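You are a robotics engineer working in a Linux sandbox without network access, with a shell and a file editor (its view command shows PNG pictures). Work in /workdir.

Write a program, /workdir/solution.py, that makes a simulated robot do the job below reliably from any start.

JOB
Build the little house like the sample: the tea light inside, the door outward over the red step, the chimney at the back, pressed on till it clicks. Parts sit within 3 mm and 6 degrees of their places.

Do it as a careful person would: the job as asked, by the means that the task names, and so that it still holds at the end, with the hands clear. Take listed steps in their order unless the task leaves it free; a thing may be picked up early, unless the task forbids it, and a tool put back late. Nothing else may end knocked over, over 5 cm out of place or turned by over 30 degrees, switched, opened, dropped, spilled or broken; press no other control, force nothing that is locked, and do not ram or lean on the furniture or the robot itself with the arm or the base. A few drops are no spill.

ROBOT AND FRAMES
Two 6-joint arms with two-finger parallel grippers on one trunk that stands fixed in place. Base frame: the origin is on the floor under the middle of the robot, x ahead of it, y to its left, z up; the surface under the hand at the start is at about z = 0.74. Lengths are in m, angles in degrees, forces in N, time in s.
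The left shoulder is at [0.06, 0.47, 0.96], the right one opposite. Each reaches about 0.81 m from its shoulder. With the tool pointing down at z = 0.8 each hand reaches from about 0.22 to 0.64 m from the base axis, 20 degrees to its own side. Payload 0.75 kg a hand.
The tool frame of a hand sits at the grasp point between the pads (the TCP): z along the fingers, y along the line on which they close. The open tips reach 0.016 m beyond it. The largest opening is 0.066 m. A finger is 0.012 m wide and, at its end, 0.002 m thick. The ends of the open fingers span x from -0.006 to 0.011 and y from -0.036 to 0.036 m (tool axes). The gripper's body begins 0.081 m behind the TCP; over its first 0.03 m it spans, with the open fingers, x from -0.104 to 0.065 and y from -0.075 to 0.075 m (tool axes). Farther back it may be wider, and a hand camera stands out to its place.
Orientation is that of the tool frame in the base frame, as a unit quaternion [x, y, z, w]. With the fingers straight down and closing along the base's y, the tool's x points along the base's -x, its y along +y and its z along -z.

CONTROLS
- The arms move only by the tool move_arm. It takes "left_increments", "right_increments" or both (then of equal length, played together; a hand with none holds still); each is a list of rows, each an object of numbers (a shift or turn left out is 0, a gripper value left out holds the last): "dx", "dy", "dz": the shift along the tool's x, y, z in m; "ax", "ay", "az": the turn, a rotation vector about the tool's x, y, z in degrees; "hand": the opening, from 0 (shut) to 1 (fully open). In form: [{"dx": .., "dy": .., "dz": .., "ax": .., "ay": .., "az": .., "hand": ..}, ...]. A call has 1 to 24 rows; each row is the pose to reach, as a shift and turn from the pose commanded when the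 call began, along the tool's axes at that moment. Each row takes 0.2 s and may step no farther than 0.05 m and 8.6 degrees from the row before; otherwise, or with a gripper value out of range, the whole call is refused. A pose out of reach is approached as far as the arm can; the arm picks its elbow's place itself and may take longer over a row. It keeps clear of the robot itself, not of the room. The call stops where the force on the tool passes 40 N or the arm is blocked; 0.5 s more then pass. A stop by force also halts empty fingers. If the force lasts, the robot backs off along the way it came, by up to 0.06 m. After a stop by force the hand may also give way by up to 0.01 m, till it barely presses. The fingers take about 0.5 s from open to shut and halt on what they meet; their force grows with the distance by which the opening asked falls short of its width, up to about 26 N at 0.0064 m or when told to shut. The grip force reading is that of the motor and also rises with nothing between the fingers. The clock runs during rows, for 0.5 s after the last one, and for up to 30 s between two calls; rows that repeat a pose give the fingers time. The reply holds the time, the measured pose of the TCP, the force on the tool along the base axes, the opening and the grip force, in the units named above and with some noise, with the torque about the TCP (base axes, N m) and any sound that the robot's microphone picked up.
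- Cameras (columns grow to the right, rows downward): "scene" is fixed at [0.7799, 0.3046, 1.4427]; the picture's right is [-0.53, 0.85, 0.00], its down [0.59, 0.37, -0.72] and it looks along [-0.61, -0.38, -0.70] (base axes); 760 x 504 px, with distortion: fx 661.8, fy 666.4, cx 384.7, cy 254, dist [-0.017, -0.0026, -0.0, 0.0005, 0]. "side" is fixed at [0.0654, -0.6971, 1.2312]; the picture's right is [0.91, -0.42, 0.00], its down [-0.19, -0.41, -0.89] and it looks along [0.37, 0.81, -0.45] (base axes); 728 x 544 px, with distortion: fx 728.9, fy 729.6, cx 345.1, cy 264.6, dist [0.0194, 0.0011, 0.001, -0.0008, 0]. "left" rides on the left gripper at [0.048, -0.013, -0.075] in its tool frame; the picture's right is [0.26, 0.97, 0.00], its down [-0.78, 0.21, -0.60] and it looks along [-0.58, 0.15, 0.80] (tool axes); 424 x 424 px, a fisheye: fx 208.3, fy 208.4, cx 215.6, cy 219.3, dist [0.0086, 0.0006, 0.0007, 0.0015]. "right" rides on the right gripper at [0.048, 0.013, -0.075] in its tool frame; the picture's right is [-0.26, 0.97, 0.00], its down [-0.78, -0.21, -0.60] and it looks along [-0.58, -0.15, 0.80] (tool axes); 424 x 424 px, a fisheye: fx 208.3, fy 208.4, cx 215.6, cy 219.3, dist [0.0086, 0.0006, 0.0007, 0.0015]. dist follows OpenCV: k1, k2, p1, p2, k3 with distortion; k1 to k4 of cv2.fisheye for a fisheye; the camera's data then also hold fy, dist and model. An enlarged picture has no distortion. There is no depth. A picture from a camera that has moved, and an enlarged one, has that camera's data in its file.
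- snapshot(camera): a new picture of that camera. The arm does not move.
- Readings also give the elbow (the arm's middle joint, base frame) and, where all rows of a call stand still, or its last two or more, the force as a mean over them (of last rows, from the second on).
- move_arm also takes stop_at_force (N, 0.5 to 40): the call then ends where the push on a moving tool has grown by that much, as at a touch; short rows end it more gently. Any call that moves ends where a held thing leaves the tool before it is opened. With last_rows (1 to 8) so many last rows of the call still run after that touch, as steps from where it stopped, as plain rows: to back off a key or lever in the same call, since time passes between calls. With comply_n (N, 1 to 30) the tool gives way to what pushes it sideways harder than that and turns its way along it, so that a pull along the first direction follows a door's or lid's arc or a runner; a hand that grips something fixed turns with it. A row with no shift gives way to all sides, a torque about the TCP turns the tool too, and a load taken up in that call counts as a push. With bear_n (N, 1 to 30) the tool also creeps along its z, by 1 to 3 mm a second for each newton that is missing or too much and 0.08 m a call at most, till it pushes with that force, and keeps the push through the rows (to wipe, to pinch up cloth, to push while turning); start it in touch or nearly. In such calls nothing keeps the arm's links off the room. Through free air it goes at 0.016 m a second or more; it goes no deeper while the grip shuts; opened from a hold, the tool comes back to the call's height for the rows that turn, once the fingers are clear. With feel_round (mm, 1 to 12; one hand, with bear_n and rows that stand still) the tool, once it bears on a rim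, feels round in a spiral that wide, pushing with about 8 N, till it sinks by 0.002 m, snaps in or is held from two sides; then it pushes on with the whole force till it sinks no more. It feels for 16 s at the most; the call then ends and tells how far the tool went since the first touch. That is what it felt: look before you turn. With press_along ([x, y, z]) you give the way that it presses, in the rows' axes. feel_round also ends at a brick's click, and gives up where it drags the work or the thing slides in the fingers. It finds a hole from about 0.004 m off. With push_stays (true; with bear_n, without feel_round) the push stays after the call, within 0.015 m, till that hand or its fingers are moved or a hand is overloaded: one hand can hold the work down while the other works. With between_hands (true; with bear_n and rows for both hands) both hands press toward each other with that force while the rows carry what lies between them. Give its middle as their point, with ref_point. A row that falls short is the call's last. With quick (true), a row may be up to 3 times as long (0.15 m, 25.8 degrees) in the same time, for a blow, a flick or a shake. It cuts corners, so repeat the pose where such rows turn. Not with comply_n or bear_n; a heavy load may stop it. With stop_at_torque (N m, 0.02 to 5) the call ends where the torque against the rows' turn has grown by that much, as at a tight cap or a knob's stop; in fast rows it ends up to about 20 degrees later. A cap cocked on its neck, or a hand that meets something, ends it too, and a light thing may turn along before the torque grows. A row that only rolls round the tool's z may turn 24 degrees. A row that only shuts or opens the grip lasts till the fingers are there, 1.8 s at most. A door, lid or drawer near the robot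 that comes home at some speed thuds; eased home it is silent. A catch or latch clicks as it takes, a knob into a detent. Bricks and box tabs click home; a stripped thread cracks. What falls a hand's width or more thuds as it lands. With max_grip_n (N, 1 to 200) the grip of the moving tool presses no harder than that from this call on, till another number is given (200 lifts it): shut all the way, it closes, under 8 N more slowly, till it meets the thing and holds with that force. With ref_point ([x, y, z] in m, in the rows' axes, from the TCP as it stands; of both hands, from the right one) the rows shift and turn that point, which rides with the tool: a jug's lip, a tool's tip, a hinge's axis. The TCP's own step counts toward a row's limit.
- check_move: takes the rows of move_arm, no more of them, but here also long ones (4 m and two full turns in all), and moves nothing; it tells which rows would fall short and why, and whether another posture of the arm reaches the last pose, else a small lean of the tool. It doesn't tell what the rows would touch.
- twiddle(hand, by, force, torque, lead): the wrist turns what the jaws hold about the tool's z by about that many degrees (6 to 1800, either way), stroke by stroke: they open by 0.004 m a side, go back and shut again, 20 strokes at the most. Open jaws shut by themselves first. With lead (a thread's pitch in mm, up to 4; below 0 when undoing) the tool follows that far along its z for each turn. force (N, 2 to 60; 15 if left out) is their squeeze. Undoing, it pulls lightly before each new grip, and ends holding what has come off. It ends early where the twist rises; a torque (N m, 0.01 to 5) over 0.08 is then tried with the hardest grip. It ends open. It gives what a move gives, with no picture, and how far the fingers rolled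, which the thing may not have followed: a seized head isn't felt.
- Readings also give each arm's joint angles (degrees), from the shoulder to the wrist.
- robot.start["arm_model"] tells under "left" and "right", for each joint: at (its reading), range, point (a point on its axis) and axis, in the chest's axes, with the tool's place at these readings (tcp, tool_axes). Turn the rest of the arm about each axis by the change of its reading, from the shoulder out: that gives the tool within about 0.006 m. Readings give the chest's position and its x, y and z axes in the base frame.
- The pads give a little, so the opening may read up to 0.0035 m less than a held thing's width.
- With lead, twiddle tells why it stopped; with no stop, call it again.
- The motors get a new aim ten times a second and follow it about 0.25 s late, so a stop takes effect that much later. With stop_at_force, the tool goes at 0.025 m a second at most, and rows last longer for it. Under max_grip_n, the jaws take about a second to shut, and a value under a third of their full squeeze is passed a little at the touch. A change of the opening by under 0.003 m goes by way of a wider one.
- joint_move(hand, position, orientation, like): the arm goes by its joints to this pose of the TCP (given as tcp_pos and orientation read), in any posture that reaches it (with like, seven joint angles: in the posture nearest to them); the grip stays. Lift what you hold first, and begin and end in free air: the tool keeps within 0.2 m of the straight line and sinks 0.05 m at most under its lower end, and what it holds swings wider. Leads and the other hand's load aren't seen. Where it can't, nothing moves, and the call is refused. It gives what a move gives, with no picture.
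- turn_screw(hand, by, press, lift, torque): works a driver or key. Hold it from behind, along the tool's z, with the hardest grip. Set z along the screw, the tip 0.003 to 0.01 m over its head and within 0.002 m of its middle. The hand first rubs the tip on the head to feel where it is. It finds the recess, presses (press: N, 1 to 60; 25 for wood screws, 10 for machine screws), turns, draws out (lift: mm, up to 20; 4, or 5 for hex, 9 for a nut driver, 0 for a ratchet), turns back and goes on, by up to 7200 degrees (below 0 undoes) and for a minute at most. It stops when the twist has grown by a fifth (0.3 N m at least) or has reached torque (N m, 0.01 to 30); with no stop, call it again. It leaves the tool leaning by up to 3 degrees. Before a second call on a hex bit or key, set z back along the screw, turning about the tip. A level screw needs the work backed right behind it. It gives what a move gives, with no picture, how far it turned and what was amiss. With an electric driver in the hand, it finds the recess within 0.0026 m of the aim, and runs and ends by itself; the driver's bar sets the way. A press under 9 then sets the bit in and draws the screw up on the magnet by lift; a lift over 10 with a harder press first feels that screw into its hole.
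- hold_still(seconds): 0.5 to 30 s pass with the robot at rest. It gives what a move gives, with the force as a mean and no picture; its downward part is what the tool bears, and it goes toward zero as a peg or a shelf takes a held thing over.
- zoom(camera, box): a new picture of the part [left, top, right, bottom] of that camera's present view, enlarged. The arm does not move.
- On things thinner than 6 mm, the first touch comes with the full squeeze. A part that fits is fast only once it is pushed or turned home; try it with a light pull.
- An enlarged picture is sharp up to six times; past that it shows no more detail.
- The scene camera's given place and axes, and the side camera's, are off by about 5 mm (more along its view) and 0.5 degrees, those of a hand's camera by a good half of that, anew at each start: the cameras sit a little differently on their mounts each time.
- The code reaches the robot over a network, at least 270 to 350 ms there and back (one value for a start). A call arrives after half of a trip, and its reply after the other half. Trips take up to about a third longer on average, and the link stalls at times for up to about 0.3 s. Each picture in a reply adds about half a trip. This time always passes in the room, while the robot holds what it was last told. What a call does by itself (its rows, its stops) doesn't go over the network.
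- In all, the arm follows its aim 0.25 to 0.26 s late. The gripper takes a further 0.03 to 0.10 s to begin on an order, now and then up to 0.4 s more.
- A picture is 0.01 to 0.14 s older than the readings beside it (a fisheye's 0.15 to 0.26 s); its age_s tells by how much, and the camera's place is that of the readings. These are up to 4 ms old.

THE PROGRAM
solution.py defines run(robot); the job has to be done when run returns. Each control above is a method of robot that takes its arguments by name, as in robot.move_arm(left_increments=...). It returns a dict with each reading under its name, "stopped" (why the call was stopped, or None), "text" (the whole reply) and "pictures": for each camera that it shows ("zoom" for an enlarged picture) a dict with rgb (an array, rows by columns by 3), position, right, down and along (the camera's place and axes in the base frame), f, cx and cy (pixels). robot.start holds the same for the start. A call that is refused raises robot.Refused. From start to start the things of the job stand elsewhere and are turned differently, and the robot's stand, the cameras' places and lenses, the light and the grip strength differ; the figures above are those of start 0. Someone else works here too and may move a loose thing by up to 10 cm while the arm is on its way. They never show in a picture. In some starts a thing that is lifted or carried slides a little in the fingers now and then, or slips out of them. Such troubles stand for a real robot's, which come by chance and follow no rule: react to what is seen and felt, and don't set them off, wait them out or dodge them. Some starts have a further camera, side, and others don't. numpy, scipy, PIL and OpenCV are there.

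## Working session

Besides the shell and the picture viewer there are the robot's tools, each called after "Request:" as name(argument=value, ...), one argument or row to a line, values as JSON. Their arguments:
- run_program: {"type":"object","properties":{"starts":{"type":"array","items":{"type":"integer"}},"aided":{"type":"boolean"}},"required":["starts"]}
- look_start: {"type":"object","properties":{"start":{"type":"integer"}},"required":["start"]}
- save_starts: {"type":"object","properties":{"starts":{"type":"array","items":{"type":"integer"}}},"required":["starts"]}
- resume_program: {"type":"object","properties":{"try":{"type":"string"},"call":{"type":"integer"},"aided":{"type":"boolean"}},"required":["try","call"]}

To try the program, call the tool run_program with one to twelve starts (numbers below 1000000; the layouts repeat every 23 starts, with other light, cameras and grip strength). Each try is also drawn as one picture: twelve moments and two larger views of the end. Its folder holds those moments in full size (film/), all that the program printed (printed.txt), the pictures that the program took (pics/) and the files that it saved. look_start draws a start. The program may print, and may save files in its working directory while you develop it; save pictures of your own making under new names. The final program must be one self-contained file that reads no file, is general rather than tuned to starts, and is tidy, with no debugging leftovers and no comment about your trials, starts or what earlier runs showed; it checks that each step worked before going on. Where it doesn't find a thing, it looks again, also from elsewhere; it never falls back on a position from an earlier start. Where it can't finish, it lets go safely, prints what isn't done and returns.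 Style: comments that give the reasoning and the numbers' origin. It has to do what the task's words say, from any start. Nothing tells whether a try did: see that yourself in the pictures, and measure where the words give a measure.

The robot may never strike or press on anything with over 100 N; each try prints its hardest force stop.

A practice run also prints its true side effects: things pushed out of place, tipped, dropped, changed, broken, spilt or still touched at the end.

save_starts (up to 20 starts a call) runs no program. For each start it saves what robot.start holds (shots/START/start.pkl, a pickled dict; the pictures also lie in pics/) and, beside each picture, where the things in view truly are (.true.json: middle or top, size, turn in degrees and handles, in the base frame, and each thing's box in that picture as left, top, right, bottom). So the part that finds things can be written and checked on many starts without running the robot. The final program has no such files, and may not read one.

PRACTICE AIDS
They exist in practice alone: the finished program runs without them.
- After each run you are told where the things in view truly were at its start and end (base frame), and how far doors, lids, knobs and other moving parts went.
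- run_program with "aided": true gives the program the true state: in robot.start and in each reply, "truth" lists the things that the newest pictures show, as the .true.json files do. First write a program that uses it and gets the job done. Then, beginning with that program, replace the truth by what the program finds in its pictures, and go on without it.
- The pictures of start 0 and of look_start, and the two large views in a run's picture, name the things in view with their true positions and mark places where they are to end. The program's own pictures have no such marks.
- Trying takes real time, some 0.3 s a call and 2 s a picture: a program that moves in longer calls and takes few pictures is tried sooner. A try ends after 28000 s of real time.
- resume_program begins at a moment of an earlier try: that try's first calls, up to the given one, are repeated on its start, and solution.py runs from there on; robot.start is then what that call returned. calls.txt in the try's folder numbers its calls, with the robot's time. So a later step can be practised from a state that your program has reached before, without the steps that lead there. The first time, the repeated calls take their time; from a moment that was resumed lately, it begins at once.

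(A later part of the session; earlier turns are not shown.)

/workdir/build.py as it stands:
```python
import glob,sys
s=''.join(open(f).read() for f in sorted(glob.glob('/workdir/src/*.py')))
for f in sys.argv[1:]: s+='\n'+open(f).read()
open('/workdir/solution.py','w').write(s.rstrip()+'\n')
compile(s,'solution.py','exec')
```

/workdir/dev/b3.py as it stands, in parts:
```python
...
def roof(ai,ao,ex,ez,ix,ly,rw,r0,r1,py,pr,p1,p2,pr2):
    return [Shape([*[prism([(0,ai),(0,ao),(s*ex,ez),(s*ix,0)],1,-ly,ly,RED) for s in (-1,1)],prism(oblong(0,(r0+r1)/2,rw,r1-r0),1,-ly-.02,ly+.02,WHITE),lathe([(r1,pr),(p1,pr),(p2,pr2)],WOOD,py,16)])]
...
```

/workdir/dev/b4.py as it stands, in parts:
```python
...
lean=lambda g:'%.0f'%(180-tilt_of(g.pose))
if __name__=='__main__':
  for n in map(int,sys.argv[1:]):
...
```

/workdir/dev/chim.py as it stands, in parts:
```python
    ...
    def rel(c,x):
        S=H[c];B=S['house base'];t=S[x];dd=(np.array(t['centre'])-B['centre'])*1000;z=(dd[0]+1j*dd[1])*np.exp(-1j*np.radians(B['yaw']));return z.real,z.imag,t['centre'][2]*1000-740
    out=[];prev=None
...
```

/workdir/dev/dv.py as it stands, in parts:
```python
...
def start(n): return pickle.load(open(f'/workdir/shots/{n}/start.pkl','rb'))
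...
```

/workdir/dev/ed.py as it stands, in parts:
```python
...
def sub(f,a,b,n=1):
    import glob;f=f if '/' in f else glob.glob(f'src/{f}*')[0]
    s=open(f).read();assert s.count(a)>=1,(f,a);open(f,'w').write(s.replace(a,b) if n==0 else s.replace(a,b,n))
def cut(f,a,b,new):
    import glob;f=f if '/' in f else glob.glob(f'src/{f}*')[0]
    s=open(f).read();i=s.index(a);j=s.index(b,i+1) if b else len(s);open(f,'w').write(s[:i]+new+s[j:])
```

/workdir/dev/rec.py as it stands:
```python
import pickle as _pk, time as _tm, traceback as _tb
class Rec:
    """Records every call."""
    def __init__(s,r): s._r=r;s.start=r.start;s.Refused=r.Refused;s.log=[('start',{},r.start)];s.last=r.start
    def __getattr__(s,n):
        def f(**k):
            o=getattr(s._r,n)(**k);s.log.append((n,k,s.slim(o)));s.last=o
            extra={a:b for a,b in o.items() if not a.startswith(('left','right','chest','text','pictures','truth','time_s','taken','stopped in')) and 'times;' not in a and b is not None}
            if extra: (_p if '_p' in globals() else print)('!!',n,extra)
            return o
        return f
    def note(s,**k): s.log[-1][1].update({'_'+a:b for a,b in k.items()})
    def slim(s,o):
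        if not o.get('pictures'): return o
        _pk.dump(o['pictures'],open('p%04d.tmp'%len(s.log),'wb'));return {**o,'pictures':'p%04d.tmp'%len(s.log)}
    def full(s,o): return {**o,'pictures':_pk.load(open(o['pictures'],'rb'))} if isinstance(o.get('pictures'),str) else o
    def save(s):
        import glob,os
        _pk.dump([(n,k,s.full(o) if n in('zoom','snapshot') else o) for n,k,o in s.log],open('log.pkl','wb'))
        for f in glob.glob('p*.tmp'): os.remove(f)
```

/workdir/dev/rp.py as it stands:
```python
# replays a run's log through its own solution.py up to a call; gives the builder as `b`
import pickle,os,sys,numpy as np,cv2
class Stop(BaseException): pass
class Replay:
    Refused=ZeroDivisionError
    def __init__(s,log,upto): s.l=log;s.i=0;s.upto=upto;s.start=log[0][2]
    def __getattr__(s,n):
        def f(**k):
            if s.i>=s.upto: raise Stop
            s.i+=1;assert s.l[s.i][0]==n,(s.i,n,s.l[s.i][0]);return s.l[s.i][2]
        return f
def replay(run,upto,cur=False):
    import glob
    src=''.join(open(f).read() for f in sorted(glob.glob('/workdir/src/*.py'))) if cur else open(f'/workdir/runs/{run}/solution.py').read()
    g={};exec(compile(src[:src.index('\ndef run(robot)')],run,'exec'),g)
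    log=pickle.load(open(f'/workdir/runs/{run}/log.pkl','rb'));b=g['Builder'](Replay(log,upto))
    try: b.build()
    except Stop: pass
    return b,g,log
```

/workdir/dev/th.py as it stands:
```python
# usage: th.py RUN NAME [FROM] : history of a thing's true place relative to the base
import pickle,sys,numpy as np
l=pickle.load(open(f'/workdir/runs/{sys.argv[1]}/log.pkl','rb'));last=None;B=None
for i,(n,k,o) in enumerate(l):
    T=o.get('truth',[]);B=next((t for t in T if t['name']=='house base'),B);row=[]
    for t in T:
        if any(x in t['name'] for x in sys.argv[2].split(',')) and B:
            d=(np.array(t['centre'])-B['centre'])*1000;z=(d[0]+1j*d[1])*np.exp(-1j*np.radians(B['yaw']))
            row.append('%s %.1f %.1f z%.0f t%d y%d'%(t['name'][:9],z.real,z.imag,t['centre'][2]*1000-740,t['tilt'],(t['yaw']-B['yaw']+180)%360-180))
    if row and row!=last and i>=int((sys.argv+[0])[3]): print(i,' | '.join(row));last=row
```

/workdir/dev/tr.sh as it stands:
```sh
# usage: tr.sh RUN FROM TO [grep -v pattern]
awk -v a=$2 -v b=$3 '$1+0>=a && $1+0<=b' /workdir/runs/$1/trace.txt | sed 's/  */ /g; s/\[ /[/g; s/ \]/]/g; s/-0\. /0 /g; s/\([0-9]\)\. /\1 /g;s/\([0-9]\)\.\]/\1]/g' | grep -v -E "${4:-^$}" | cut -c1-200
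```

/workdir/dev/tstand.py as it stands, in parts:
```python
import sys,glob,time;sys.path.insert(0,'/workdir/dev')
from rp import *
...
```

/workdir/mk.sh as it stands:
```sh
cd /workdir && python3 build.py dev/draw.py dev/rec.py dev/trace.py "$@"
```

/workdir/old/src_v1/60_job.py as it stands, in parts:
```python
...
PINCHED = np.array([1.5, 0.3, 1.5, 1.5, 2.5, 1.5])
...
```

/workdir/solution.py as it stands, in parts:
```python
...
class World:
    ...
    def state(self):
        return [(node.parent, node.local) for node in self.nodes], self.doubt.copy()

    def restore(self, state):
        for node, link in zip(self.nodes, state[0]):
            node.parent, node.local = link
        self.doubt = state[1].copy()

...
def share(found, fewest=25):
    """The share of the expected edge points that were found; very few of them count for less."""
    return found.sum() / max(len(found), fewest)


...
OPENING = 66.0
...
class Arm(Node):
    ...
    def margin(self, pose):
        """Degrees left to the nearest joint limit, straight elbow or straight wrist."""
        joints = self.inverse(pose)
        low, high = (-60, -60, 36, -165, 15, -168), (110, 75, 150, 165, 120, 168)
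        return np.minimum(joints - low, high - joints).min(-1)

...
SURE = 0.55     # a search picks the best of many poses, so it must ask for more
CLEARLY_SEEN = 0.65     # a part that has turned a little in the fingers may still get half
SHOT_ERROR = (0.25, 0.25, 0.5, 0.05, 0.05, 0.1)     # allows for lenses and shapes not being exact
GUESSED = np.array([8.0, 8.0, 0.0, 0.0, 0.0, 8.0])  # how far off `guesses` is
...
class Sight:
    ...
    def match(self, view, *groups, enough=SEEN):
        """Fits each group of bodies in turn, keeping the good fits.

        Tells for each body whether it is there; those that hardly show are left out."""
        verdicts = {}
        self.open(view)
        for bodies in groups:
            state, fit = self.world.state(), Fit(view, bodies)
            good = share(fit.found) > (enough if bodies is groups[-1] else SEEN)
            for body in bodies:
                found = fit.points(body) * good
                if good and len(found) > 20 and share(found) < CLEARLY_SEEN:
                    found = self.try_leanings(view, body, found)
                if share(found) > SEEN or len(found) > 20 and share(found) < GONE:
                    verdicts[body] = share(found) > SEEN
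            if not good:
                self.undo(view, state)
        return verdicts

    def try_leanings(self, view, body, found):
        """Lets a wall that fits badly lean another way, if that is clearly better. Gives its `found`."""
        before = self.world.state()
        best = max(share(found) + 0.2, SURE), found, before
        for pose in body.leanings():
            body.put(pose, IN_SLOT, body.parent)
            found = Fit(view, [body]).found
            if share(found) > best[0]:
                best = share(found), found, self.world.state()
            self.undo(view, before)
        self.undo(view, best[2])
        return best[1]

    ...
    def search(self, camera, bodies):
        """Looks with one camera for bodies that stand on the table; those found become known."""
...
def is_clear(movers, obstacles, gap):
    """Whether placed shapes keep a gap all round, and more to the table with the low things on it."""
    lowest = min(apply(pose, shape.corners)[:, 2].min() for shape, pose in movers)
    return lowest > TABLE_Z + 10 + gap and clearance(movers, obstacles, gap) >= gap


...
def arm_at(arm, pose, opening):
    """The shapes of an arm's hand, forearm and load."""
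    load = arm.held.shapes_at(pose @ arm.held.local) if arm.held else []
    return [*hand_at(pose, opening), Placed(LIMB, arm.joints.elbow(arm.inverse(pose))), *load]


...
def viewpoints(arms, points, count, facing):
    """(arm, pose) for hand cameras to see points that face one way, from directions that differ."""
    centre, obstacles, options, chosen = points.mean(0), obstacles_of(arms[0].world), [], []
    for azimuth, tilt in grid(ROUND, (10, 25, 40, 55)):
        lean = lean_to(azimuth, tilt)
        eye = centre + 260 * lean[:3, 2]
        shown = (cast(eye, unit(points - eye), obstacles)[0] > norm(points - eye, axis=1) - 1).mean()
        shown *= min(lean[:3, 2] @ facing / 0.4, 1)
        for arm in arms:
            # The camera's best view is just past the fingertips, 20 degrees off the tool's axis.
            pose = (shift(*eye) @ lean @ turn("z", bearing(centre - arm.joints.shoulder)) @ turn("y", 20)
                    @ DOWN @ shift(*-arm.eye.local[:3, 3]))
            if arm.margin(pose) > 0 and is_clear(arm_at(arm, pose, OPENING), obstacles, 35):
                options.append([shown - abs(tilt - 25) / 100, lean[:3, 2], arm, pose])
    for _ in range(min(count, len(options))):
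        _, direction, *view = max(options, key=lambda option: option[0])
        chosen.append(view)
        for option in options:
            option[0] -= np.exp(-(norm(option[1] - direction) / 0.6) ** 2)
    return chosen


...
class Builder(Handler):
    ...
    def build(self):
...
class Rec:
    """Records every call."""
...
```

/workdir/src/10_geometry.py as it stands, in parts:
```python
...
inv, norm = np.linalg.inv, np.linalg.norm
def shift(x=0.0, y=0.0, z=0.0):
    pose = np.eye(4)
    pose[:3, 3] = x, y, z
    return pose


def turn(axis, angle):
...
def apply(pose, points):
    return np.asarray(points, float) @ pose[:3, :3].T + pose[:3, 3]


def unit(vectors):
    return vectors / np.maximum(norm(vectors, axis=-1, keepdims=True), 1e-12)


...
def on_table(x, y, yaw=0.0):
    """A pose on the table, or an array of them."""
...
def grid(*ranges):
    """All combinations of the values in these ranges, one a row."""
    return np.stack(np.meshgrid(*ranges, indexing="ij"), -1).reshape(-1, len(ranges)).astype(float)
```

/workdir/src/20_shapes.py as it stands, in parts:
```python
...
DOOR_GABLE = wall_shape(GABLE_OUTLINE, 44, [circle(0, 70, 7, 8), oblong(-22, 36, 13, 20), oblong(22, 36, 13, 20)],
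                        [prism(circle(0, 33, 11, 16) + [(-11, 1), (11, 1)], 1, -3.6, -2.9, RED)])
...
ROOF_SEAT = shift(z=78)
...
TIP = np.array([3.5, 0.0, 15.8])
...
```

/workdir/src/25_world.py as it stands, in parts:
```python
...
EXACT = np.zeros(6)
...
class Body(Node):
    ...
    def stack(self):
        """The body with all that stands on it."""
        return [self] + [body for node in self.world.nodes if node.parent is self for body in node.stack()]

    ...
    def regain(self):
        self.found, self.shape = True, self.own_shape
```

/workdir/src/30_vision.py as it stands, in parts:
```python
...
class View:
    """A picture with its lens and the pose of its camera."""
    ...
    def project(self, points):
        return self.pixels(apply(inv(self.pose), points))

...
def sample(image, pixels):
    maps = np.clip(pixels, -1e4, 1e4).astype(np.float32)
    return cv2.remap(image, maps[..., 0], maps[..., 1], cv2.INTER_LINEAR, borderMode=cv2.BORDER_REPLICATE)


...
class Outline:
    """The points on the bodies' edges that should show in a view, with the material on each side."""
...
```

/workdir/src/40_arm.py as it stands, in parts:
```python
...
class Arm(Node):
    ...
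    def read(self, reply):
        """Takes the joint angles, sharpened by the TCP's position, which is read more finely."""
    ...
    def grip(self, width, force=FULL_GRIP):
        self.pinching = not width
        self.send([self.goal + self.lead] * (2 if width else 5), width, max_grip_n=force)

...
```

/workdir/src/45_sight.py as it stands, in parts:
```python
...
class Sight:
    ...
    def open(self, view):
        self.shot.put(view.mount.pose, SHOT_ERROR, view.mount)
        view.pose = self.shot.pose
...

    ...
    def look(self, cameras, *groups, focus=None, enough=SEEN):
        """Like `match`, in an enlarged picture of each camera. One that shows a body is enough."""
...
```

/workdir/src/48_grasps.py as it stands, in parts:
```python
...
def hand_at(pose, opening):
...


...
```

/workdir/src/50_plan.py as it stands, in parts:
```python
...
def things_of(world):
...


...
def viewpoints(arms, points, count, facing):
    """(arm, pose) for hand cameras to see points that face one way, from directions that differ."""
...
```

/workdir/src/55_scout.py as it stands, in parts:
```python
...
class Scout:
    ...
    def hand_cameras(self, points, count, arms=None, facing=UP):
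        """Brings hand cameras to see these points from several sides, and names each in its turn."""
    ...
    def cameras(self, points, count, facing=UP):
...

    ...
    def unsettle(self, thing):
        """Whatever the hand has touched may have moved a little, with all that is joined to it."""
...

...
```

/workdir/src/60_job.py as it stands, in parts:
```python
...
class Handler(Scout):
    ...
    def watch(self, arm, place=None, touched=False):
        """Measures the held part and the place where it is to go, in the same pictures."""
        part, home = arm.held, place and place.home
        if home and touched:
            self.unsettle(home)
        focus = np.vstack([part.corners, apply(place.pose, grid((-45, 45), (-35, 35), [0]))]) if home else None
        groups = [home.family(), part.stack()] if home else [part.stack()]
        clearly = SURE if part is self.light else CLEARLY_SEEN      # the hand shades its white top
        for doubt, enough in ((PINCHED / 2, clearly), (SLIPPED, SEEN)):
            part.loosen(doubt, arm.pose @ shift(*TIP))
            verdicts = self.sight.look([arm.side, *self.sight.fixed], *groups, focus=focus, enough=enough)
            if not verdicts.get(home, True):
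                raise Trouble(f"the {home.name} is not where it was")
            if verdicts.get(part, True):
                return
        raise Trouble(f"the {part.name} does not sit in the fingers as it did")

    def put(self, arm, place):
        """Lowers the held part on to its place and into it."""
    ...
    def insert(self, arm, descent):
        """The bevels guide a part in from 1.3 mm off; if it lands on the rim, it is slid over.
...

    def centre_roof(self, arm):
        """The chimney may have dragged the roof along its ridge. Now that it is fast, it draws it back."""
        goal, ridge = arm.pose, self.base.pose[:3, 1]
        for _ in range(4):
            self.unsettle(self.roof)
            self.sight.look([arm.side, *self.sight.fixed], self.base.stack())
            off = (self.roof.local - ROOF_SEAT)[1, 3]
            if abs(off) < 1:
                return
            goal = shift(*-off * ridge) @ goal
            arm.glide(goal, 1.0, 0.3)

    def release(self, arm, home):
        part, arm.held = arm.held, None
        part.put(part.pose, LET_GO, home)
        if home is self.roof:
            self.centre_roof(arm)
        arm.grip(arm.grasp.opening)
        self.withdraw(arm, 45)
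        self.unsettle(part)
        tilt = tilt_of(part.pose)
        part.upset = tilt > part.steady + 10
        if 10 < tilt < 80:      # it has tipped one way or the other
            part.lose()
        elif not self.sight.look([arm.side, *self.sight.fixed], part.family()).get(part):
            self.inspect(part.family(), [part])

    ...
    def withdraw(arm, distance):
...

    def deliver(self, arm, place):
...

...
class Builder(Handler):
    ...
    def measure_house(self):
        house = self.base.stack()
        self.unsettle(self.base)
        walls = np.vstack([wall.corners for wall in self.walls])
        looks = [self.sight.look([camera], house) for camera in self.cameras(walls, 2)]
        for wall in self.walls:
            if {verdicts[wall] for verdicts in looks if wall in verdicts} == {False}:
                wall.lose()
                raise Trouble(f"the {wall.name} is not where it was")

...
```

```bash
cd /workdir && cat dev/ed.py && python3 - <<'E'
exec(open('dev/ed.py').read())
cut('60','    def centre_roof(self, arm):','    def release(self, arm, home):','')
sub('60','''        if home is self.roof:
            self.centre_roof(arm)
        arm.grip(arm.grasp.opening)
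        self.withdraw(arm, 45)
''','''        if home is self.roof and self.has_dragged_roof(arm):
            # Drawing it back could topple a gable, so it is lifted by the chimney and laid anew.
            arm.held = home
            home.put(home.pose, PINCHED, arm, arm.pose @ shift(*TIP))
            self.deliver(arm, home.seats[0])
            return
        arm.grip(arm.grasp.opening)
        self.withdraw(arm, 45)
''')
sub('60','''    def release(self, arm, home):''','''    def has_dragged_roof(self, arm):
        """Whether the roof has slid along its ridge while the chimney was pressed on."""
        self.unsettle(self.roof)
        self.sight.look([arm.side, *self.sight.fixed], self.base.stack())
        return abs((self.roof.local - ROOF_SEAT)[1, 3]) > 1.3

    def release(self, arm, home):''')
sub('60','''        house = self.base.stack()
        self.unsettle(self.base)
        walls = np.vstack([wall.corners for wall in self.walls])
        looks = [self.sight.look([camera], house) for camera in self.cameras(walls, 2)]
''','''        """Under the roof, only a camera that faces a gable shows whether it leans."""
        base, house = self.base, self.base.stack()
        self.unsettle(base)
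        looks = [self.sight.look([camera], house) for camera in self.sight.fixed]
        for side in (-1, 1):
            face = apply(base.pose, grid((-30, 0, 30), [36 * side], (40, 55, 70, 85)))
            for camera in self.hand_cameras(face, 1, facing=side * base.pose[:3, 1]):
                looks.append(self.sight.look([camera], house))
''')
E
grep -n "def has_dragged_roof" -A32 src/60_job.py
cat > dev/tview.py <<'E'
# how telling are the views of measure_house, over the final base poses of runs
import sys,glob;sys.path.insert(0,'/workdir/dev')
from rp import *
np.set_printoptions(precision=1,suppress=True,linewidth=200)
for d in sorted(glob.glob('/workdir/runs/02[58]*')):
    run=d.split('/')[-1]
    b,g,log=replay(run,0,True);globals().update({k:v for k,v in g.items() if not k.startswith('__')})
    S={}
    for n,k,o in log:
        for t in o.get('truth',[]): S[t['name']]=t
    B=S['house base'];sm=next(t for n,t in S.items() if 'sample' in n)
    b.base.put(on_table(B['centre'][0]*1000,B['centre'][1]*1000,B['yaw']),EXACT);b.base.regain()
    b.sample.put(on_table(sm['centre'][0]*1000,sm['centre'][1]*1000,sm['yaw']),EXACT);b.sample.regain()
    b.door.own_shape=DOOR_GABLE
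    for p in b.parts: p.put(p.seats[0].pose,EXACT,p.seats[0].home);p.regain()
    row=[]
    for side,gb in zip((-1,1),b.gables):
        face = apply(b.base.pose, eval(sys.argv[1]))
        vs=viewpoints(b.arms,face,1,side*b.base.pose[:3,1])
        if not vs: row.append('NONE');continue
        arm,pose=vs[0];eye=pose@arm.eye.local
        v=View(log[0][2]['pictures'][arm.side]);v.pose=eye;v.focal=v.focal*3;v.centre=v.centre*3;v.size=v.size*3
        o=Outline(v,[gb],[x for x in things_of(b.world) if x is not gb]+hand_at(pose,66))
        p2=v.project(apply(gb.pose@turn('x',-side*7),o.local));sh=np.abs(((p2-o.pixels)*o.normal).sum(1))
        r=unit(inv(b.base.pose)[:3,:3]@(eye[:3,3]-face.mean(0)))
        row.append('%s az%4.0f t%2.0f n%3d moved %.2f'%(arm.side[0],np.degrees(np.arctan2(r[0],side*r[1])),np.degrees(np.arccos(r[2])),len(sh),(sh>2).mean()))
    print(run[4:],'%4d'%B['yaw'],' | '.join(row))
E
python3 dev/tview.py "grid((-30, 0, 30), [36 * side], (40, 55, 70, 85))"
```

```text
import os;os.chdir('/workdir')
def sub(f,a,b,n=1):
    import glob;f=f if '/' in f else glob.glob(f'src/{f}*')[0]
    s=open(f).read();assert s.count(a)>=1,(f,a);open(f,'w').write(s.replace(a,b) if n==0 else s.replace(a,b,n))
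def cut(f,a,b,new):
    import glob;f=f if '/' in f else glob.glob(f'src/{f}*')[0]
    s=open(f).read();i=s.index(a);j=s.index(b,i+1) if b else len(s);open(f,'w').write(s[:i]+new+s[j:])
161:    def has_dragged_roof(self, arm):
162-        """Whether the roof has slid along its ridge while the chimney was pressed on."""
163-        self.unsettle(self.roof)
164-        self.sight.look([arm.side, *self.sight.fixed], self.base.stack())
165-        return abs((self.roof.local - ROOF_SEAT)[1, 3]) > 1.3
166-
167-    def release(self, arm, home):
168-        part, arm.held = arm.held, None
169-        part.put(part.pose, LET_GO, home)
170-        if home is self.roof and self.has_dragged_roof(arm):
171-            # Drawing it back could topple a gable, so it is lifted by the chimney and laid anew.
172-            arm.held = home
173-            home.put(home.pose, PINCHED, arm, arm.pose @ shift(*TIP))
174-            self.deliver(arm, home.seats[0])
175-            return
176-        arm.grip(arm.grasp.opening)
177-        self.withdraw(arm, 45)
178-        self.unsettle(part)
179-        tilt = tilt_of(part.pose)
180-        part.upset = tilt > part.steady + 10
181-        if 10 < tilt < 80:      # it has tipped one way or the other
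182-            part.lose()
183-        elif not self.sight.look([arm.side, *self.sight.fixed], part.family()).get(part):
184-            self.inspect(part.family(), [part])
185-
186-    @staticmethod
187-    def withdraw(arm, distance):
188-        arm.glide(arm.goal_pose @ shift(z=-LIFT), 2.5)
189-        arm.move(arm.goal_pose @ shift(z=LIFT - distance))
190-
191-    def deliver(self, arm, place):
192-        if arm.held is self.chimney:
193-            self.link.heard, self.roof.done = "", False     # the hand may drag the roof, so that is judged anew
start66  -17 r az -13 t25 n 70 moved 0.29 | l az -17 t55 n 45 moved 0.47
start75 -115 r az  -5 t25 n 84 moved 0.21 | r az  65 t55 n 69 moved 0.64
start77 -175 l az  -5 t40 n 85 moved 0.15 | r az  35 t40 n 63 moved 0.51
start78  179 l az   1 t40 n100 moved 0.18 | r az  -1 t40 n 66 moved 0.27
start79  -23 r az  -7 t25 n 71 moved 0.24 | l az -23 t40 n 61 moved 0.38
start80  -24 r az  -6 t25 n 84 moved 0.20 | l az -24 t40 n 62 moved 0.39
start83  158 l az  22 t25 n 55 moved 0.42 | r az   8 t25 n 52 moved 0.27
start84  -67 r az   7 t25 n 72 moved 0.24 | l az -67 t55 n 69 moved 0.64
start86  -14 r az -16 t25 n 69 moved 0.30 | l az -14 t40 n 42 moved 0.40
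start87  -63 r az   3 t25 n 85 moved 0.21 | r az-153 t25 n  0 moved nan
start92   99 r az-159 t25 n  0 moved nan | r az   9 t25 n 52 moved 0.23
start93 -144 l az -36 t40 n 82 moved 0.55 | r az  36 t40 n 63 moved 0.51
start105 -100 l az -20 t25 n 71 moved 0.34 | r az 110 t25 n  8 moved 0.00
start111  -86 l az -34 t40 n 83 moved 0.53 | l az-116 t25 n  1 moved 0.00
start112  -17 r az -13 t25 n 68 moved 0.28 | l az -17 t55 n 45 moved 0.47
start113  -88 r az  -2 t25 n 85 moved 0.20 | r az-148 t25 n  0 moved nan
start114   -7 r az   7 t25 n 73 moved 0.22 | l az  -7 t40 n 66 moved 0.23
start115   97 l az  83 t40 n 22 moved 0.64 | r az -23 t25 n 38 moved 0.42
start116  -95 r az   5 t25 n 85 moved 0.19 | r az  55 t40 n 64 moved 0.55
start117  -16 r az -14 t25 n 68 moved 0.31 | l az -16 t40 n 41 moved 0.41
start118   -1 r az   1 t40 n100 moved 0.18 | l az  -1 t40 n 66 moved 0.27
start119  -15 r az -15 t25 n 70 moved 0.30 | l az -15 t40 n 41 moved 0.41
start120    3 r az  -3 t25 n 82 moved 0.21 | l az   3 t25 n 53 moved 0.30
start121 -115 r az  -5 t25 n 85 moved 0.20 | r az  65 t55 n 69 moved 0.64/workdir/dev/tview.py:26: RuntimeWarning: Mean of empty slice.
  row.append('%s az%4.0f t%2.0f n%3d moved %.2f'%(arm.side[0],np.degrees(np.arctan2(r[0],side*r[1])),np.degrees(np.arccos(r[2])),len(sh),(sh>2).mean()))
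numpy/_core/_methods.py:144: RuntimeWarning: invalid value encountered in scalar divide
  ret = ret.dtype.type(ret / rcount)
```

```bash
cd /workdir && python3 - <<'E'
exec(open('dev/ed.py').read())
sub('50',"shown *= min(lean[:3, 2] @ facing / 0.4, 1)","shown *= min(np.max(facing @ lean[:3, 2]) / 0.4, 1)")
sub('50','"""(arm, pose) for hand cameras to see points that face one way, from directions that differ."""','"""(arm, pose) for hand cameras to see points from one side (or any of several), each from elsewhere."""')
sub('60',"facing=side * base.pose[:3, 1]):","facing=np.outer((-1, 1), base.pose[:3, 0])):")
sub('60','"""Under the roof, only a camera that faces a gable shows whether it leans."""','"""Under the roof, only a slanting view of a gable\'s face shows whether it leans."""')
sub('dev/tview.py',"side*b.base.pose[:3,1])","np.outer((-1,1),b.base.pose[:3,0]))")
E
python3 dev/tview.py "grid((-30, 0, 30), [36 * side], (40, 55, 70, 85))" 2>&1 | grep -v -i "warn\|ret ="
cat > dev/tlean2.py <<'E'
# for every match with the roof on: scores of each gable upright and leaning out, with the truth
import sys,glob;sys.path.insert(0,'/workdir/dev')
from rp import *
from multiprocessing import Pool
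def one(run):
    src=open(f'/workdir/runs/{run}/solution.py').read()
    g={};exec(compile(src[:src.index('\ndef run(robot)')],run,'exec'),g)
    log=pickle.load(open(f'/workdir/runs/{run}/log.pkl','rb'));R=Replay(log,len(log)-1);b=g['Builder'](R);out=[]
    S={};H=[]
    for n,k,o in log:
        for t in o.get('truth',[]): S[t['name']]=t
        H.append(dict(S))
    om=g['Sight'].match
    def match(s,view,*groups,**k):
        r=om(s,view,*groups,**k)
        if b.roof.parent is b.base and r.get(b.base) and not view.lens:
            st=s.world.state()
            for side,gb in zip((-1,1),b.gables):
                if gb.parent is not b.base: continue
                row=[]
                up=g['shift'](*gb.pose[:3,3])@g['turn']('z',g['yaw_of'](gb.pose));sg=np.sign(up[:3,1]@b.base.pose[:3,1])
                for a in (0,-side*sg*7):
                    gb.put(up@g['turn']('x',a),g['IN_SLOT']*(1,1,1,.6,1,1),b.base);f=g['Fit'](view,[gb]).found;row+=[f.sum(),len(f),g['tilt_of'](gb.pose)]
                    s.world.restore(st);view.pose=s.shot.pose
                t=next(t for n,t in H[R.i].items() if gb.name in n)
                out.append((run,R.i,log[R.i][1]['camera'],gb.name[:4],t['tilt'],*row))
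        return r
    g['Sight'].match=match
    g['print']=lambda *a,**k:None
    try: b.build()
    except Stop: pass
    return out
if __name__=='__main__':
    runs=[d.split('/')[-1] for a in sys.argv[1:] for d in sorted(glob.glob('/workdir/runs/'+a))]
    pickle.dump(sum(Pool(4).map(one,runs,1),[]),open('/workdir/dev/lean.pkl','wb'))
E
nproc; time OMP_NUM_THREADS=1 python3 dev/tlean2.py 025_start87 025_start78 025_start86 '028*'
```

```text
  row.append('%s az%4.0f t%2.0f n%3d moved %.2f'%(arm.side[0],np.degrees(np.arctan2(r[0],side*r[1])),np.degrees(np.arccos(r[2])),len(sh),(sh>2).mean()))
start66  -17 r az -43 t40 n 84 moved 0.56 | l az -47 t40 n 62 moved 0.55
start75 -115 r az  55 t40 n 84 moved 0.58 | r az  65 t55 n 69 moved 0.64
start77 -175 l az  55 t40 n 84 moved 0.58 | r az  35 t40 n 63 moved 0.51
start78  179 l az  61 t40 n 83 moved 0.64 | r az  59 t40 n 65 moved 0.58
start79  -23 r az -37 t40 n 81 moved 0.57 | l az -53 t40 n 65 moved 0.55
start80  -24 r az -36 t40 n 82 moved 0.57 | l az -54 t40 n 66 moved 0.56
start83  158 l az  52 t40 n 85 moved 0.59 | r az  38 t40 n 63 moved 0.52
start84  -67 r az  37 t40 n 81 moved 0.57 | l az -67 t55 n 69 moved 0.64
start86  -14 r az -46 t40 n 84 moved 0.57 | l az -44 t40 n 63 moved 0.56
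start87  -63 r az -57 t40 n 85 moved 0.59 | r az-153 t25 n  0 moved nan
start92   99 r az-159 t25 n  0 moved nan | l az  39 t40 n 63 moved 0.54
start93 -144 l az -36 t40 n 82 moved 0.55 | r az  36 t40 n 63 moved 0.51
start105 -100 r az  40 t40 n 83 moved 0.57 | r az  80 t55 n 38 moved 0.53
start111  -86 r az  56 t40 n 83 moved 0.59 | l az-116 t25 n  1 moved 0.00
start112  -17 r az -43 t40 n 84 moved 0.56 | l az -47 t40 n 62 moved 0.55
start113  -88 r az  58 t40 n 85 moved 0.59 | r az-148 t25 n  0 moved nan
start114   -7 r az -53 t40 n 85 moved 0.59 | l az -37 t40 n 62 moved 0.53
start115   97 l az  83 t55 n 40 moved 0.50 | l az  37 t40 n 62 moved 0.53
start116  -95 r az  35 t40 n 82 moved 0.54 | r az  55 t40 n 64 moved 0.55
start117  -16 r az -44 t40 n 84 moved 0.57 | l az -46 t40 n 63 moved 0.56
start118   -1 r az -59 t40 n 84 moved 0.62 | l az -61 t40 n 65 moved 0.60
start119  -15 r az -45 t40 n 82 moved 0.59 | l az -45 t40 n 63 moved 0.56
start120    3 r az -33 t40 n 83 moved 0.52 | l az -57 t40 n 65 moved 0.57
start121 -115 r az  55 t40 n 84 moved 0.58 | r az  65 t55 n 69 moved 0.64
2
Still running in the background as job /tmp/bash_jobs.1000/fc9f3f7d7401 (pid 18935).
```

```bash
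cd /workdir && sh dev/tr.sh 028_start105 285 315; python3 dev/th.py 028_start105 window,door 290 | head -12
```

```text
 285 672 glide [-1.1 -1.7 1.9] push 0 w 14.6 z 73.9
 286 676 glide [0 -0.5 -1.1] push 0 w 14.6 z 73.9
 287 681 glide [-1.1 1.4 -1.3] push 0 w 14.6 z 63.1
 288 684 glide [0.1 -1.3 0.3] push 0 w 14.6 z 63.1
 289 688 glide [0.4 1.1 0.2] push 0 w 14.6 z 63.1
 291 695 glide [0 3.5 -2.2] push 0 w 5.3 z 35.9
 292 695 see left side wall 0.81/95 [0.5 0 0.4 -0.2 0 0.1] 
 293 695 see scene side wall 0.99/64 [0.5 0.2 0.3 0.1 -0.1 -0] 
 293 695 DELIVER left P(base [419 -66 766])
 293 695 PUT left P(base [419 -66 766])
 295 702 see left* sample+ 0.92/1121 [0.7 -0.1 0.5 0 -0.3 -0.1] 
 296 702 see left base+ 0.98/659 [-0.2 0.2 0.6 0.1 0 0] | side wall 0.90/102 [0 0 -0.3 0.1 0.1 0.1] 
 297 702 see scene base+ 0.92/666 [-0.5 0 -0.1 0 0 0.1] | side wall 0.50/154 [-0.5 -0.2 0.5 0.1 0 -0.1] MISS side wall
 299 710 glide [-0.9 1.4 -8.3] push 0 w 5.3 z 41.0
 300 714 glide [-0.3 -0.4 3.9] push 0 w 5.3 z 41.0
 301 717 glide [2.2 -3.1 5.9] push 0 w 5.3 z 41.0
 301 717 TROUBLE something is in the way of the left hand
 301 717 RECOVER
 302 722 glide [-1 2.7 -2.8] push 0 w 5.3 z 61.0
 303 726 glide [-1.5 1.7 -2.1] push 0 w 5.3 z 61.0
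 304 729 glide [0.9 -3.4 4.2] push 0 w 5.3 z 61.0
 305 729 see scene* sample 0.89/178 | holder+ 0.96/341 | base+ 0.86/293 | roof 0.96/108 | chimney 1.00/28 
 305 729 RESUME left 
 305 729 DELIVER left P(base [418 -66 766])
 305 729 PUT left P(base [418 -66 766])
 306 729 see left base+ 0.99/641 [-0.1 -0.2 0.2 0.1 -0.2 -0.1] | side wall 0.90/102 [0.3 0.2 -0.1 0.1 -0.1 -0] 
 307 729 see scene base+ 0.94/677 [-0.1 0.3 0.1 0 0 0.1] | side wall 0.97/146 [-0.2 -0.2 0.2 0 0 -0.1] 
 309 737 glide [1 0.4 -0.7] push 0 w 5.3 z 41.0
 310 737 see left base+ 0.94/685 [0.1 -0.3 0 -0.1 -0.1 0] | side wall 0.90/102 [0.1 0.1 -0.1 0 0 0] 
 311 737 see scene base+ 0.92/663 [-0.1 0.3 0.1 0 0 0.1] | side wall 0.86/154 [-0.1 -0.2 0.1 0.1 0 -0.3] 
 313 746 glide [-1.7 0.4 -3.6] push 2 w 5.3 z 33.0
 314 751 glide [-0.4 0.9 -0.1] push 2.5 w 5.3 z 26.0
 314 751 RELEASE left base
290 door gabl -155.0 -36.5 z61 t0 y74 | window ga -227.9 -14.8 z61 t0 y74
291 door gabl -154.8 -37.5 z61 t0 y73 | window ga -227.7 -15.8 z61 t0 y73
362 door gabl -155.8 -37.6 z61 t0 y74 | window ga -227.7 -15.8 z61 t0 y73
363 door gabl -155.5 -39.6 z81 t0 y74 | window ga -227.5 -16.8 z61 t0 y73
366 door gabl 0.0 -57.9 z101 t0 y1 | window ga -227.5 -16.8 z61 t0 y73
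370 door gabl 0.6 -32.4 z87 t0 y1 | window ga -227.5 -16.8 z61 t0 y73
371 door gabl 1.4 -31.2 z88 t0 y0 | window ga -227.5 -16.8 z61 t0 y73
372 door gabl -0.2 -33.5 z82 t0 y0 | window ga -227.5 -16.8 z61 t0 y73
373 door gabl -0.5 -31.6 z88 t0 y0 | window ga -227.5 -16.8 z61 t0 y73
374 door gabl 0.5 -31.4 z86 t0 y1 | window ga -227.5 -16.8 z61 t0 y73
377 door gabl -0.4 -32.6 z72 t1 y1 | window ga -227.5 -16.8 z61 t0 y73
378 door gabl -0.5 -31.6 z72 t1 y1 | window ga -227.5 -16.8 z61 t0 y73
```

```bash
cd /workdir && sh dev/tr.sh 028_start115 79 118 | head -40
```

```text
 79 167 see scene* sample 0.48/448 | holder+ 0.95/398 | base+ 0.95/360 | roof 0.92/262 | chimney 1.00/29 
 79 167 SLIDE_BASE [442.3 22.3 98.7]
 79 167 TAKE right base G(lean 20 hd 0 tip [0 0 22] w57)
 82 176 see right* sample+ 0.85/856 [-0.2 0.6 -0.1 0.2 -0.1 -0.4] 
 83 176 see right base+ 0.92/683 [0.1 0.5 0.5 0.1 -0.1 0] 
 85 184 glide [-1.1 0 -0.1] push 0 w 61.6 z 40.3
 86 184 see right base+ 0.93/582 [-0.1 0 0.3 -0.1 0 -0] 
 87 188 glide [-0.3 0 3] push 0 w 61.6 z 32.8
 88 193 glide [4.1 1.9 7.9] push 0 w 61.9 z 21.5
 89 197 glide [4.7 2.4 8] push 0 w 61.4 z 21.5
 90 200 glide [4.3 2.3 8.2] push 0 w 61.6 z 21.5
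 91 202 TROUBLE the fingers missed the base
 91 202 RECOVER
 93 209 glide [-2.4 -0.3 -6.8] push 0 w 43.2 z 40.3
 95 211 see scene* sample 0.77/448 | holder+ 0.95/396 | base+ 0.96/379 | roof 0.92/263 | chimney 1.00/29 
 95 211 SLIDE_BASE [442.5 22.4 98.7]
 95 211 TAKE right base G(lean 20 hd 0 tip [0 0 22] w57)
 98 217 see right* sample+ 0.85/818 [0.1 0.2 0 0 -0.1 -0.1] 
 99 217 see right base+ 0.93/643 [0.2 0.2 0.2 0 -0.1 0] 
 101 224 glide [-2.5 -0.7 -5.2] push 0 w 61.3 z 40.3
 102 228 glide [-2.3 -0.2 -5.3] push 0 w 61.3 z 40.3
 103 231 glide [-0.5 0 -1.9] push 0 w 61.3 z 40.3
 104 231 see right base+ 0.92/605 [-0.1 0.1 0.5 -0.1 0 0] 
 105 236 glide [-0.7 -0.7 -3] push 0 w 61.3 z 32.8
 106 239 glide [1.5 -0.4 -0.3] push 0 w 61.3 z 32.8
 107 243 glide [0.3 0.7 -2.6] push 0 w 61.3 z 32.8
 108 248 glide [1.8 0 3.9] push 0 w 60.8 z 21.5
 109 252 glide [-0.6 -2 2.2] push 0 w 60.8 z 21.5
 110 255 glide [0.6 -0.3 1.6] push 0 w 60.9 z 21.5
 113 265 glide [13.8 -10.5 0.6] push 0 w 57.3 z 21.5
 114 269 glide [0.5 0.5 0] push 0 w 57.3 z 22.1
 116 276 glide [0.9 0.2 1.8] push 0 w 61.0 z 40.9
 118 277 see right base+ 0.98/694 [0.1 1.5 -0.3 0 -0.2 0] 
 118 277 => [455.82 11.66 97.41]
```

```bash
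cd /workdir && ps aux | grep tlean2 | head; free -g | head -2
```

```text
agent    19218  0.0  0.0   4320  2656 ?        S    04:04   0:00 grep tlean2
               total        used        free      shared  buff/cache   available
Mem:               3           2           1           0           0           1
```

```bash
cd /workdir && kill -- -$(cat /tmp/bash_jobs.1000/fc9f3f7d7401/pid); sleep 1; python3 - <<'E'
s=open('dev/tlean2.py').read()
s=s[:s.index("if __name__")]+"for r in one(sys.argv[1]): print(*r[:4],*np.round(r[4:],1))\n"
open('dev/tlean2.py','w').write(s)
E
mkdir -p dev/lean; export OMP_NUM_THREADS=1 OPENBLAS_NUM_THREADS=1; (echo 025_start87; ls runs | grep ^028) | timeout 570 xargs -P2 -I{} sh -c 'python3 dev/tlean2.py {} > dev/lean/{}.txt'; wc -l dev/lean/*; df -h /workdir | tail -1
```

```text
    0 dev/lean/025_start87.txt
   24 dev/lean/028_start105.txt
   22 dev/lean/028_start111.txt
   38 dev/lean/028_start112.txt
   18 dev/lean/028_start113.txt
   50 dev/lean/028_start114.txt
   30 dev/lean/028_start115.txt
   32 dev/lean/028_start116.txt
   28 dev/lean/028_start117.txt
   38 dev/lean/028_start118.txt
   28 dev/lean/028_start119.txt
   42 dev/lean/028_start120.txt
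   32 dev/lean/028_start121.txt
  382 total
/dev/vda        252G   31G   51G  38% /Traceback (most recent call last):
  File "/workdir/dev/tlean2.py", line 33, in <module>
    for r in one(sys.argv[1]): print(*r[:4],*np.round(r[4:],1))
             ~~~^^^^^^^^^^^^^
  File "/workdir/dev/tlean2.py", line 30, in one
    try: b.build()
         ~~~~~~~^^
  File "025_start87", line 2473, in build
  File "025_start87", line 2463, in step
  File "025_start87", line 2421, in advance
  File "025_start87", line 2307, in transfer
  File "025_start87", line 2299, in deliver
  File "025_start87", line 2228, in put
  File "025_start87", line 1947, in look_round
  File "025_start87", line 1151, in picture
  File "025_start87", line 929, in call
  File "/workdir/dev/rp.py", line 10, in f
    s.i+=1;assert s.l[s.i][0]==n,(s.i,n,s.l[s.i][0]);return s.l[s.i][2]
                  ^^^^^^^^^^^^^^
AssertionError: (106, 'snapshot', 'move_arm')
```

```bash
cd /workdir && python3 - <<'E'
import glob,numpy as np
R=[l.split() for f in sorted(glob.glob('dev/lean/*.txt')) for l in open(f)]
rows=[]
for r in R:
    t,a,n,ta,b,m,tb=map(float,r[4:])
    if max(n,m)>15: rows.append((b/max(m,25)-a/max(n,25),r[0][-3:],r[1],r[2],r[3],t,a/max(n,25),n,ta,b/max(m,25),m,tb))
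rows.sort(reverse=True)
for x in rows[:22]: print('%.2f %s %s %s %s true %.0f | up %.2f/%d t%.1f | lean %.2f/%d t%.1f'%x)
print(len(rows));big=[x for x in rows if x[7]>=45]
print(np.percentile([x[0] for x in big],[0,10,50,90,100]).round(2),np.percentile([x[6] for x in big],[0,10,50,90,100]).round(2),np.percentile([x[9] for x in big],[0,10,50,90,100]).round(2))
for x in big[::6]: print('%.2f %s %s %s %s true %.0f | up %.2f/%d t%.1f | lean %.2f/%d t%.1f'%x)
E
```

```text
0.26 117 395 scene door true 0 | up 0.00/1 t0.0 | lean 0.26/41 t6.9
0.26 117 354 scene door true 0 | up 0.00/1 t0.0 | lean 0.26/38 t6.9
0.26 117 385 scene door true 1 | up 0.00/1 t0.0 | lean 0.26/38 t6.8
0.26 117 388 scene door true 0 | up 0.00/2 t0.0 | lean 0.26/40 t6.9
0.25 117 393 scene door true 0 | up 0.00/2 t0.0 | lean 0.25/40 t6.9
0.22 115 385 scene door true 7 | up 0.72/35 t0.0 | lean 0.94/34 t6.9
0.13 119 369 left door true 0 | up 0.59/15 t0.0 | lean 0.72/20 t6.9
0.12 120 398 left wind true 0 | up 0.56/14 t0.1 | lean 0.68/24 t6.5
0.11 115 393 right door true 7 | up 0.59/36 t0.1 | lean 0.71/33 t7.0
0.10 117 403 left door true 0 | up 0.38/10 t0.1 | lean 0.48/20 t6.9
0.07 120 384 left wind true 1 | up 0.68/17 t0.2 | lean 0.75/29 t6.9
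0.06 115 378 scene door true 7 | up 0.77/35 t0.0 | lean 0.83/34 t6.9
0.01 115 373 scene door true 7 | up 0.77/35 t0.0 | lean 0.78/34 t6.9
0.01 118 389 left wind true 0 | up 0.06/14 t0.0 | lean 0.07/21 t7.0
0.00 118 385 left wind true 1 | up 0.40/11 t0.0 | lean 0.41/16 t7.0
-0.02 112 313 scene door true 0 | up 0.91/63 t0.1 | lean 0.89/75 t6.2
-0.08 120 379 left wind true 0 | up 0.76/19 t0.0 | lean 0.68/29 t7.0
-0.09 112 352 scene door true 0 | up 0.93/63 t0.1 | lean 0.85/60 t6.4
-0.09 112 348 scene door true 2 | up 0.92/62 t0.2 | lean 0.84/54 t6.4
-0.09 112 361 scene door true 0 | up 0.89/63 t0.0 | lean 0.80/60 t6.4
-0.11 112 358 scene door true 0 | up 0.88/63 t0.0 | lean 0.78/60 t6.4
-0.14 111 278 right door true 1 | up 0.71/29 t0.2 | lean 0.56/32 t6.9
196
[-0.81 -0.68 -0.52 -0.26 -0.02] [0.53 0.75 0.96 1.   1.  ] [0.14 0.24 0.39 0.63 0.89]
-0.02 112 313 scene door true 0 | up 0.91/63 t0.1 | lean 0.89/75 t6.2
-0.20 116 383 scene door true 0 | up 1.00/82 t0.0 | lean 0.79/91 t6.0
-0.27 116 388 right door true 0 | up 0.87/51 t0.3 | lean 0.59/50 t7.0
-0.36 121 293 scene wind true 0 | up 0.60/46 t0.1 | lean 0.24/44 t6.9
-0.38 120 389 scene wind true 1 | up 1.00/53 t0.6 | lean 0.62/59 t6.8
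-0.41 118 405 right door true 0 | up 0.70/52 t0.0 | lean 0.29/59 t7.1
-0.45 114 368 side wind true 0 | up 0.94/69 t0.0 | lean 0.49/59 t6.7
-0.49 113 287 scene door true 0 | up 0.96/91 t0.3 | lean 0.46/74 t6.7
-0.52 113 292 scene door true 0 | up 0.97/91 t0.3 | lean 0.45/74 t6.7
-0.53 119 319 scene wind true 0 | up 0.99/67 t0.0 | lean 0.46/57 t6.7
-0.55 112 369 right door true 0 | up 0.96/99 t0.1 | lean 0.42/95 t6.6
-0.57 111 315 scene door true 0 | up 0.99/83 t0.6 | lean 0.43/81 t6.7
-0.60 118 410 left wind true 0 | up 0.82/60 t0.3 | lean 0.22/44 t6.9
-0.63 114 367 scene wind true 0 | up 1.00/62 t0.1 | lean 0.37/57 t7.0
-0.65 115 373 scene wind true 0 | up 1.00/65 t0.1 | lean 0.35/73 t7.1
-0.67 121 329 scene wind true 0 | up 0.91/48 t0.6 | lean 0.24/45 t6.9
-0.75 117 385 scene wind true 0 | up 0.99/45 t0.0 | lean 0.24/51 t6.8
-0.81 115 328 right wind true 0 | up 0.96/53 t0.5 | lean 0.14/64 t7.1
```

```bash
cd /workdir && python3 - <<'E'
exec(open('dev/ed.py').read())
sub('45',"if good and len(found) > 20 and share(found) < CLEARLY_SEEN:","if good and len(found) > 20 and share(found) < 1 - CLEARLY_BETTER:")
sub('45',"best = max(share(found) + 0.2, SURE), found, before","best = max(share(found) + CLEARLY_BETTER, SURE), found, before")
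sub('45',"SHOT_ERROR =","CLEARLY_BETTER = 0.2    # by chance, a wrong pose beats the right one by up to half of this\nSHOT_ERROR =")
sub('50',"if arm.margin(pose) > 0 and is_clear(arm_at(arm, pose, OPENING), obstacles, 35):","if shown > 0 and arm.margin(pose) > 0 and is_clear(arm_at(arm, pose, OPENING), obstacles, 35):")
E
cat > dev/res.py <<'E'
# replays a log up to a call with that run's own versions of some functions, then goes on live
import textwrap as _tw
_old=open('/workdir/runs/%s/solution.py'%_RES[0]).read();_new={}
def _swap(owner,n):
    import re
    ind='    ' if owner else '';i=_old.index('\n'+ind+'def '+n+'(')+1
    j=i+re.search(r'\n(?:%s)?[^\s]'%ind,_old[i:]).start();l={};exec(_tw.dedent(_old[i:j]),globals(),l)
    _new[owner,n]=getattr(owner,n) if owner else globals()[n]
    setattr(owner,n,l[n]) if owner else globals().update({n:l[n]})
class _Hybrid:
    def __init__(s,r):
        s.r=r;s.l=_pk.load(open('/workdir/runs/%s/log.pkl'%_RES[0],'rb'))[:_RES[1]+1];s.i=0;s.start=s.l[0][2];s.Refused=r.Refused
        for o,n in _SWAP: _swap(o,n)
    def __getattr__(s,n):
        def f(**k):
            if s.i>=_RES[1]: return getattr(s.r,n)(**k)
            s.i+=1;m,_,o=s.l[s.i];s.l[s.i]=None
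            if m!=n: raise SystemExit('diverged at %d'%s.i)
            if s.i==_RES[1]:
                _T['fits']=[]
                for (ow,nm),fn in _new.items(): setattr(ow,nm,fn) if ow else globals().update({nm:fn})
            return o
        return f
_rinit=Rec.__init__
Rec.__init__=lambda s,r:_rinit(s,_Hybrid(r))
E
echo "_RES=('028_start115',378);_SWAP=[(Sight,'match'),(Builder,'measure_house'),(None,'viewpoints'),(Builder,'release')]
def _cr(self, arm):
    goal, ridge = arm.pose, self.base.pose[:3, 1]
    for _ in range(4):
        self.unsettle(self.roof)
        self.sight.look([arm.side, *self.sight.fixed], self.base.stack())
        off = (self.roof.local - ROOF_SEAT)[1, 3]
        if abs(off) < 1:
            return
        goal = shift(*-off * ridge) @ goal
        arm.glide(goal, 1.0, 0.3)
Builder.centre_roof=_cr" > dev/cfg_res.py; sh mk.sh dev/cfg_res.py dev/res.py; tail -22 dev/trace.py; ls -la runs/028_start115/log.pkl; sed -n '366,380p' runs/028_start115/calls.txt | cut -c1-100
```

```text
_wrap(Sight,'match',_match)
def _try(s,r,views,body,*a,**k):
    fits=_T['fits'];_T['fits']=[];n=len(views);sets=[fits[i:i+n] for i in range(0,len(fits),n)];sc=[share(np.concatenate([f.found for f in x])) for x in sets]
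    _p('try',views[0].cam,body.name,'%.2f'%r,to_six(body.pose).round(),np.round(sc,2) if n>1 else '',[v.call for v in views] if n>1 else '')
    for v,f in zip(views,sets[int(np.argmax(sc))]): _save(v,[f],body.name)
_wrap(Sight,'try_poses',_try)
def _pic(s,r,cam,*a,**k):
    if r: r.call=len(_T['robot'].log)-1;r.cam=cam
_wrap(Sight,'picture',_pic)
_SHAPES=[BASE,HOLDER,HOUSE,SIDE_WALL,DOOR_GABLE,WINDOW_GABLE,ROOF,CHIMNEY,TEA_LIGHT,PALM,LIMB,*FINGERS,TRUNK]
_lp=likely_poses
def likely_poses(views,shape,centre,reach,count):
    t0=_tm.time();r=_lp(views,shape,centre,reach,count);log=_T['robot'].log
    _p('likely',apply(r[0],shape.middle).round(),'tilt %.0f'%tilt_of(r[0]),'%.0fs'%(_tm.time()-t0),[v.call for v in views])
    if shape in _SHAPES and all(o.shape in _SHAPES for v in views for o in v.others):
        _pk.dump(dict(shape=_SHAPES.index(shape),centre=centre,reach=reach,views=[(_T['robot'].full(log[v.call][2]),v.mount.pose,[(_SHAPES.index(o.shape),o.pose) for o in v.others]) for v in views]),open('hunt%03d.pkl'%(len(log)-1),'wb'))
    return r
def run(robot):
    _T['robot']=robot=Rec(robot);_T['out']=open('trace.txt','w')
    try: _run(robot)
    except Exception: _p(_tb.format_exc());print(_tb.format_exc()[-400:])
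    finally: robot.save()
-rw-r--r-- 1 agent agent 134096041 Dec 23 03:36 runs/028_start115/log.pkl
366 875.8 s zoom
367 876.7 s zoom
368 882.3 s move_arm
369 882.6 s zoom
370 883.5 s zoom
371 889.1 s move_arm
372 889.5 s zoom
373 890.3 s zoom
374 891.9 s move_arm
375 896.9 s move_arm
376 898.4 s move_arm
377 898.7 s zoom
378 899.5 s zoom
379 900.2 s snapshot
380 901.0 s zoom
```

Request:
resume_program(
  try="028_start115",
  call=378,
  aided=true,
)

```text
start 115: the program ran to its end; ended at 1482 s after 230 calls; force stops 0; side effects: none; picture: runs/029_start115/film.png
truly, at the start (base frame, m): house base middle [0.469, -0.101, 0.754], turned 99.0 degrees; battery tea light middle [0.388, 0.056, 0.758], turned -8.0 degrees; door gable middle [0.429, 0.167, 0.801], turned 29.0 degrees; window gable middle [0.391, 0.233, 0.801], turned 29.0 degrees; side wall middle [0.41, 0.2, 0.782], turned 29.0 degrees; side wall middle [0.447, 0.134, 0.782], turned 29.0 degrees; house roof middle [0.323, -0.121, 0.777], turned -86.0 degrees; chimney middle [0.363, -0.01, 0.752], turned -73.0 degrees; finished house middle [0.425, -0.259, 0.823], turned -92.0 degrees; sample card middle [0.299, -0.265, 0.752], turned -90.0 degrees; parts holder middle [0.419, 0.183, 0.748], turned -61.0 degrees; staff middle [0.425, -0.487, 0.817], turned -90.0 degrees; blue rag middle [0.589, 0.266, 0.743], its own corners [[0.507, 0.336, 0.743], [0.519, 0.189, 0.743], [0.665, 0.197, 0.746], [0.654, 0.344, 0.743]], 100% lying open
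truly, at the end (base frame, m): house base middle [0.453, 0.008, 0.754], turned 97.0 degrees; battery tea light middle [0.452, 0.009, 0.776], turned -33.0 degrees; door gable middle [0.485, 0.013, 0.811], turned 97.0 degrees; window gable middle [0.421, 0.005, 0.811], turned -83.0 degrees; side wall middle [0.457, -0.026, 0.792], turned 7.0 degrees; side wall middle [0.449, 0.043, 0.792], turned 7.0 degrees; house roof middle [0.452, 0.008, 0.855], turned 97.0 degrees; chimney middle [0.424, 0.005, 0.894], turned -67.0 degrees; staff middle [0.425, -0.487, 0.817], turned -90.0 degrees; hat bobble middle [0.28, -0.5, 0.749], turned -90.0 degrees; toy drum middle [0.34, -0.5, 0.752], turned -90.0 degrees; nutcracker arm middle [0.425, -0.535, 0.78], turned -90.0 degrees; nutcracker body middle [0.315, -0.6, 0.778], turned -100.0 degrees; nutcracker arm middle [0.425, -0.583, 0.78], turned -90.0 degrees; sample card middle [0.299, -0.265, 0.752], turned -90.0 degrees; finished house middle [0.425, -0.259, 0.823], turned -92.0 degrees
@91 Trouble: the fingers missed the base.
@495 Trouble: something is in the way of the left hand.
@532 Trouble: the roof does not go in.
The house is built.
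```

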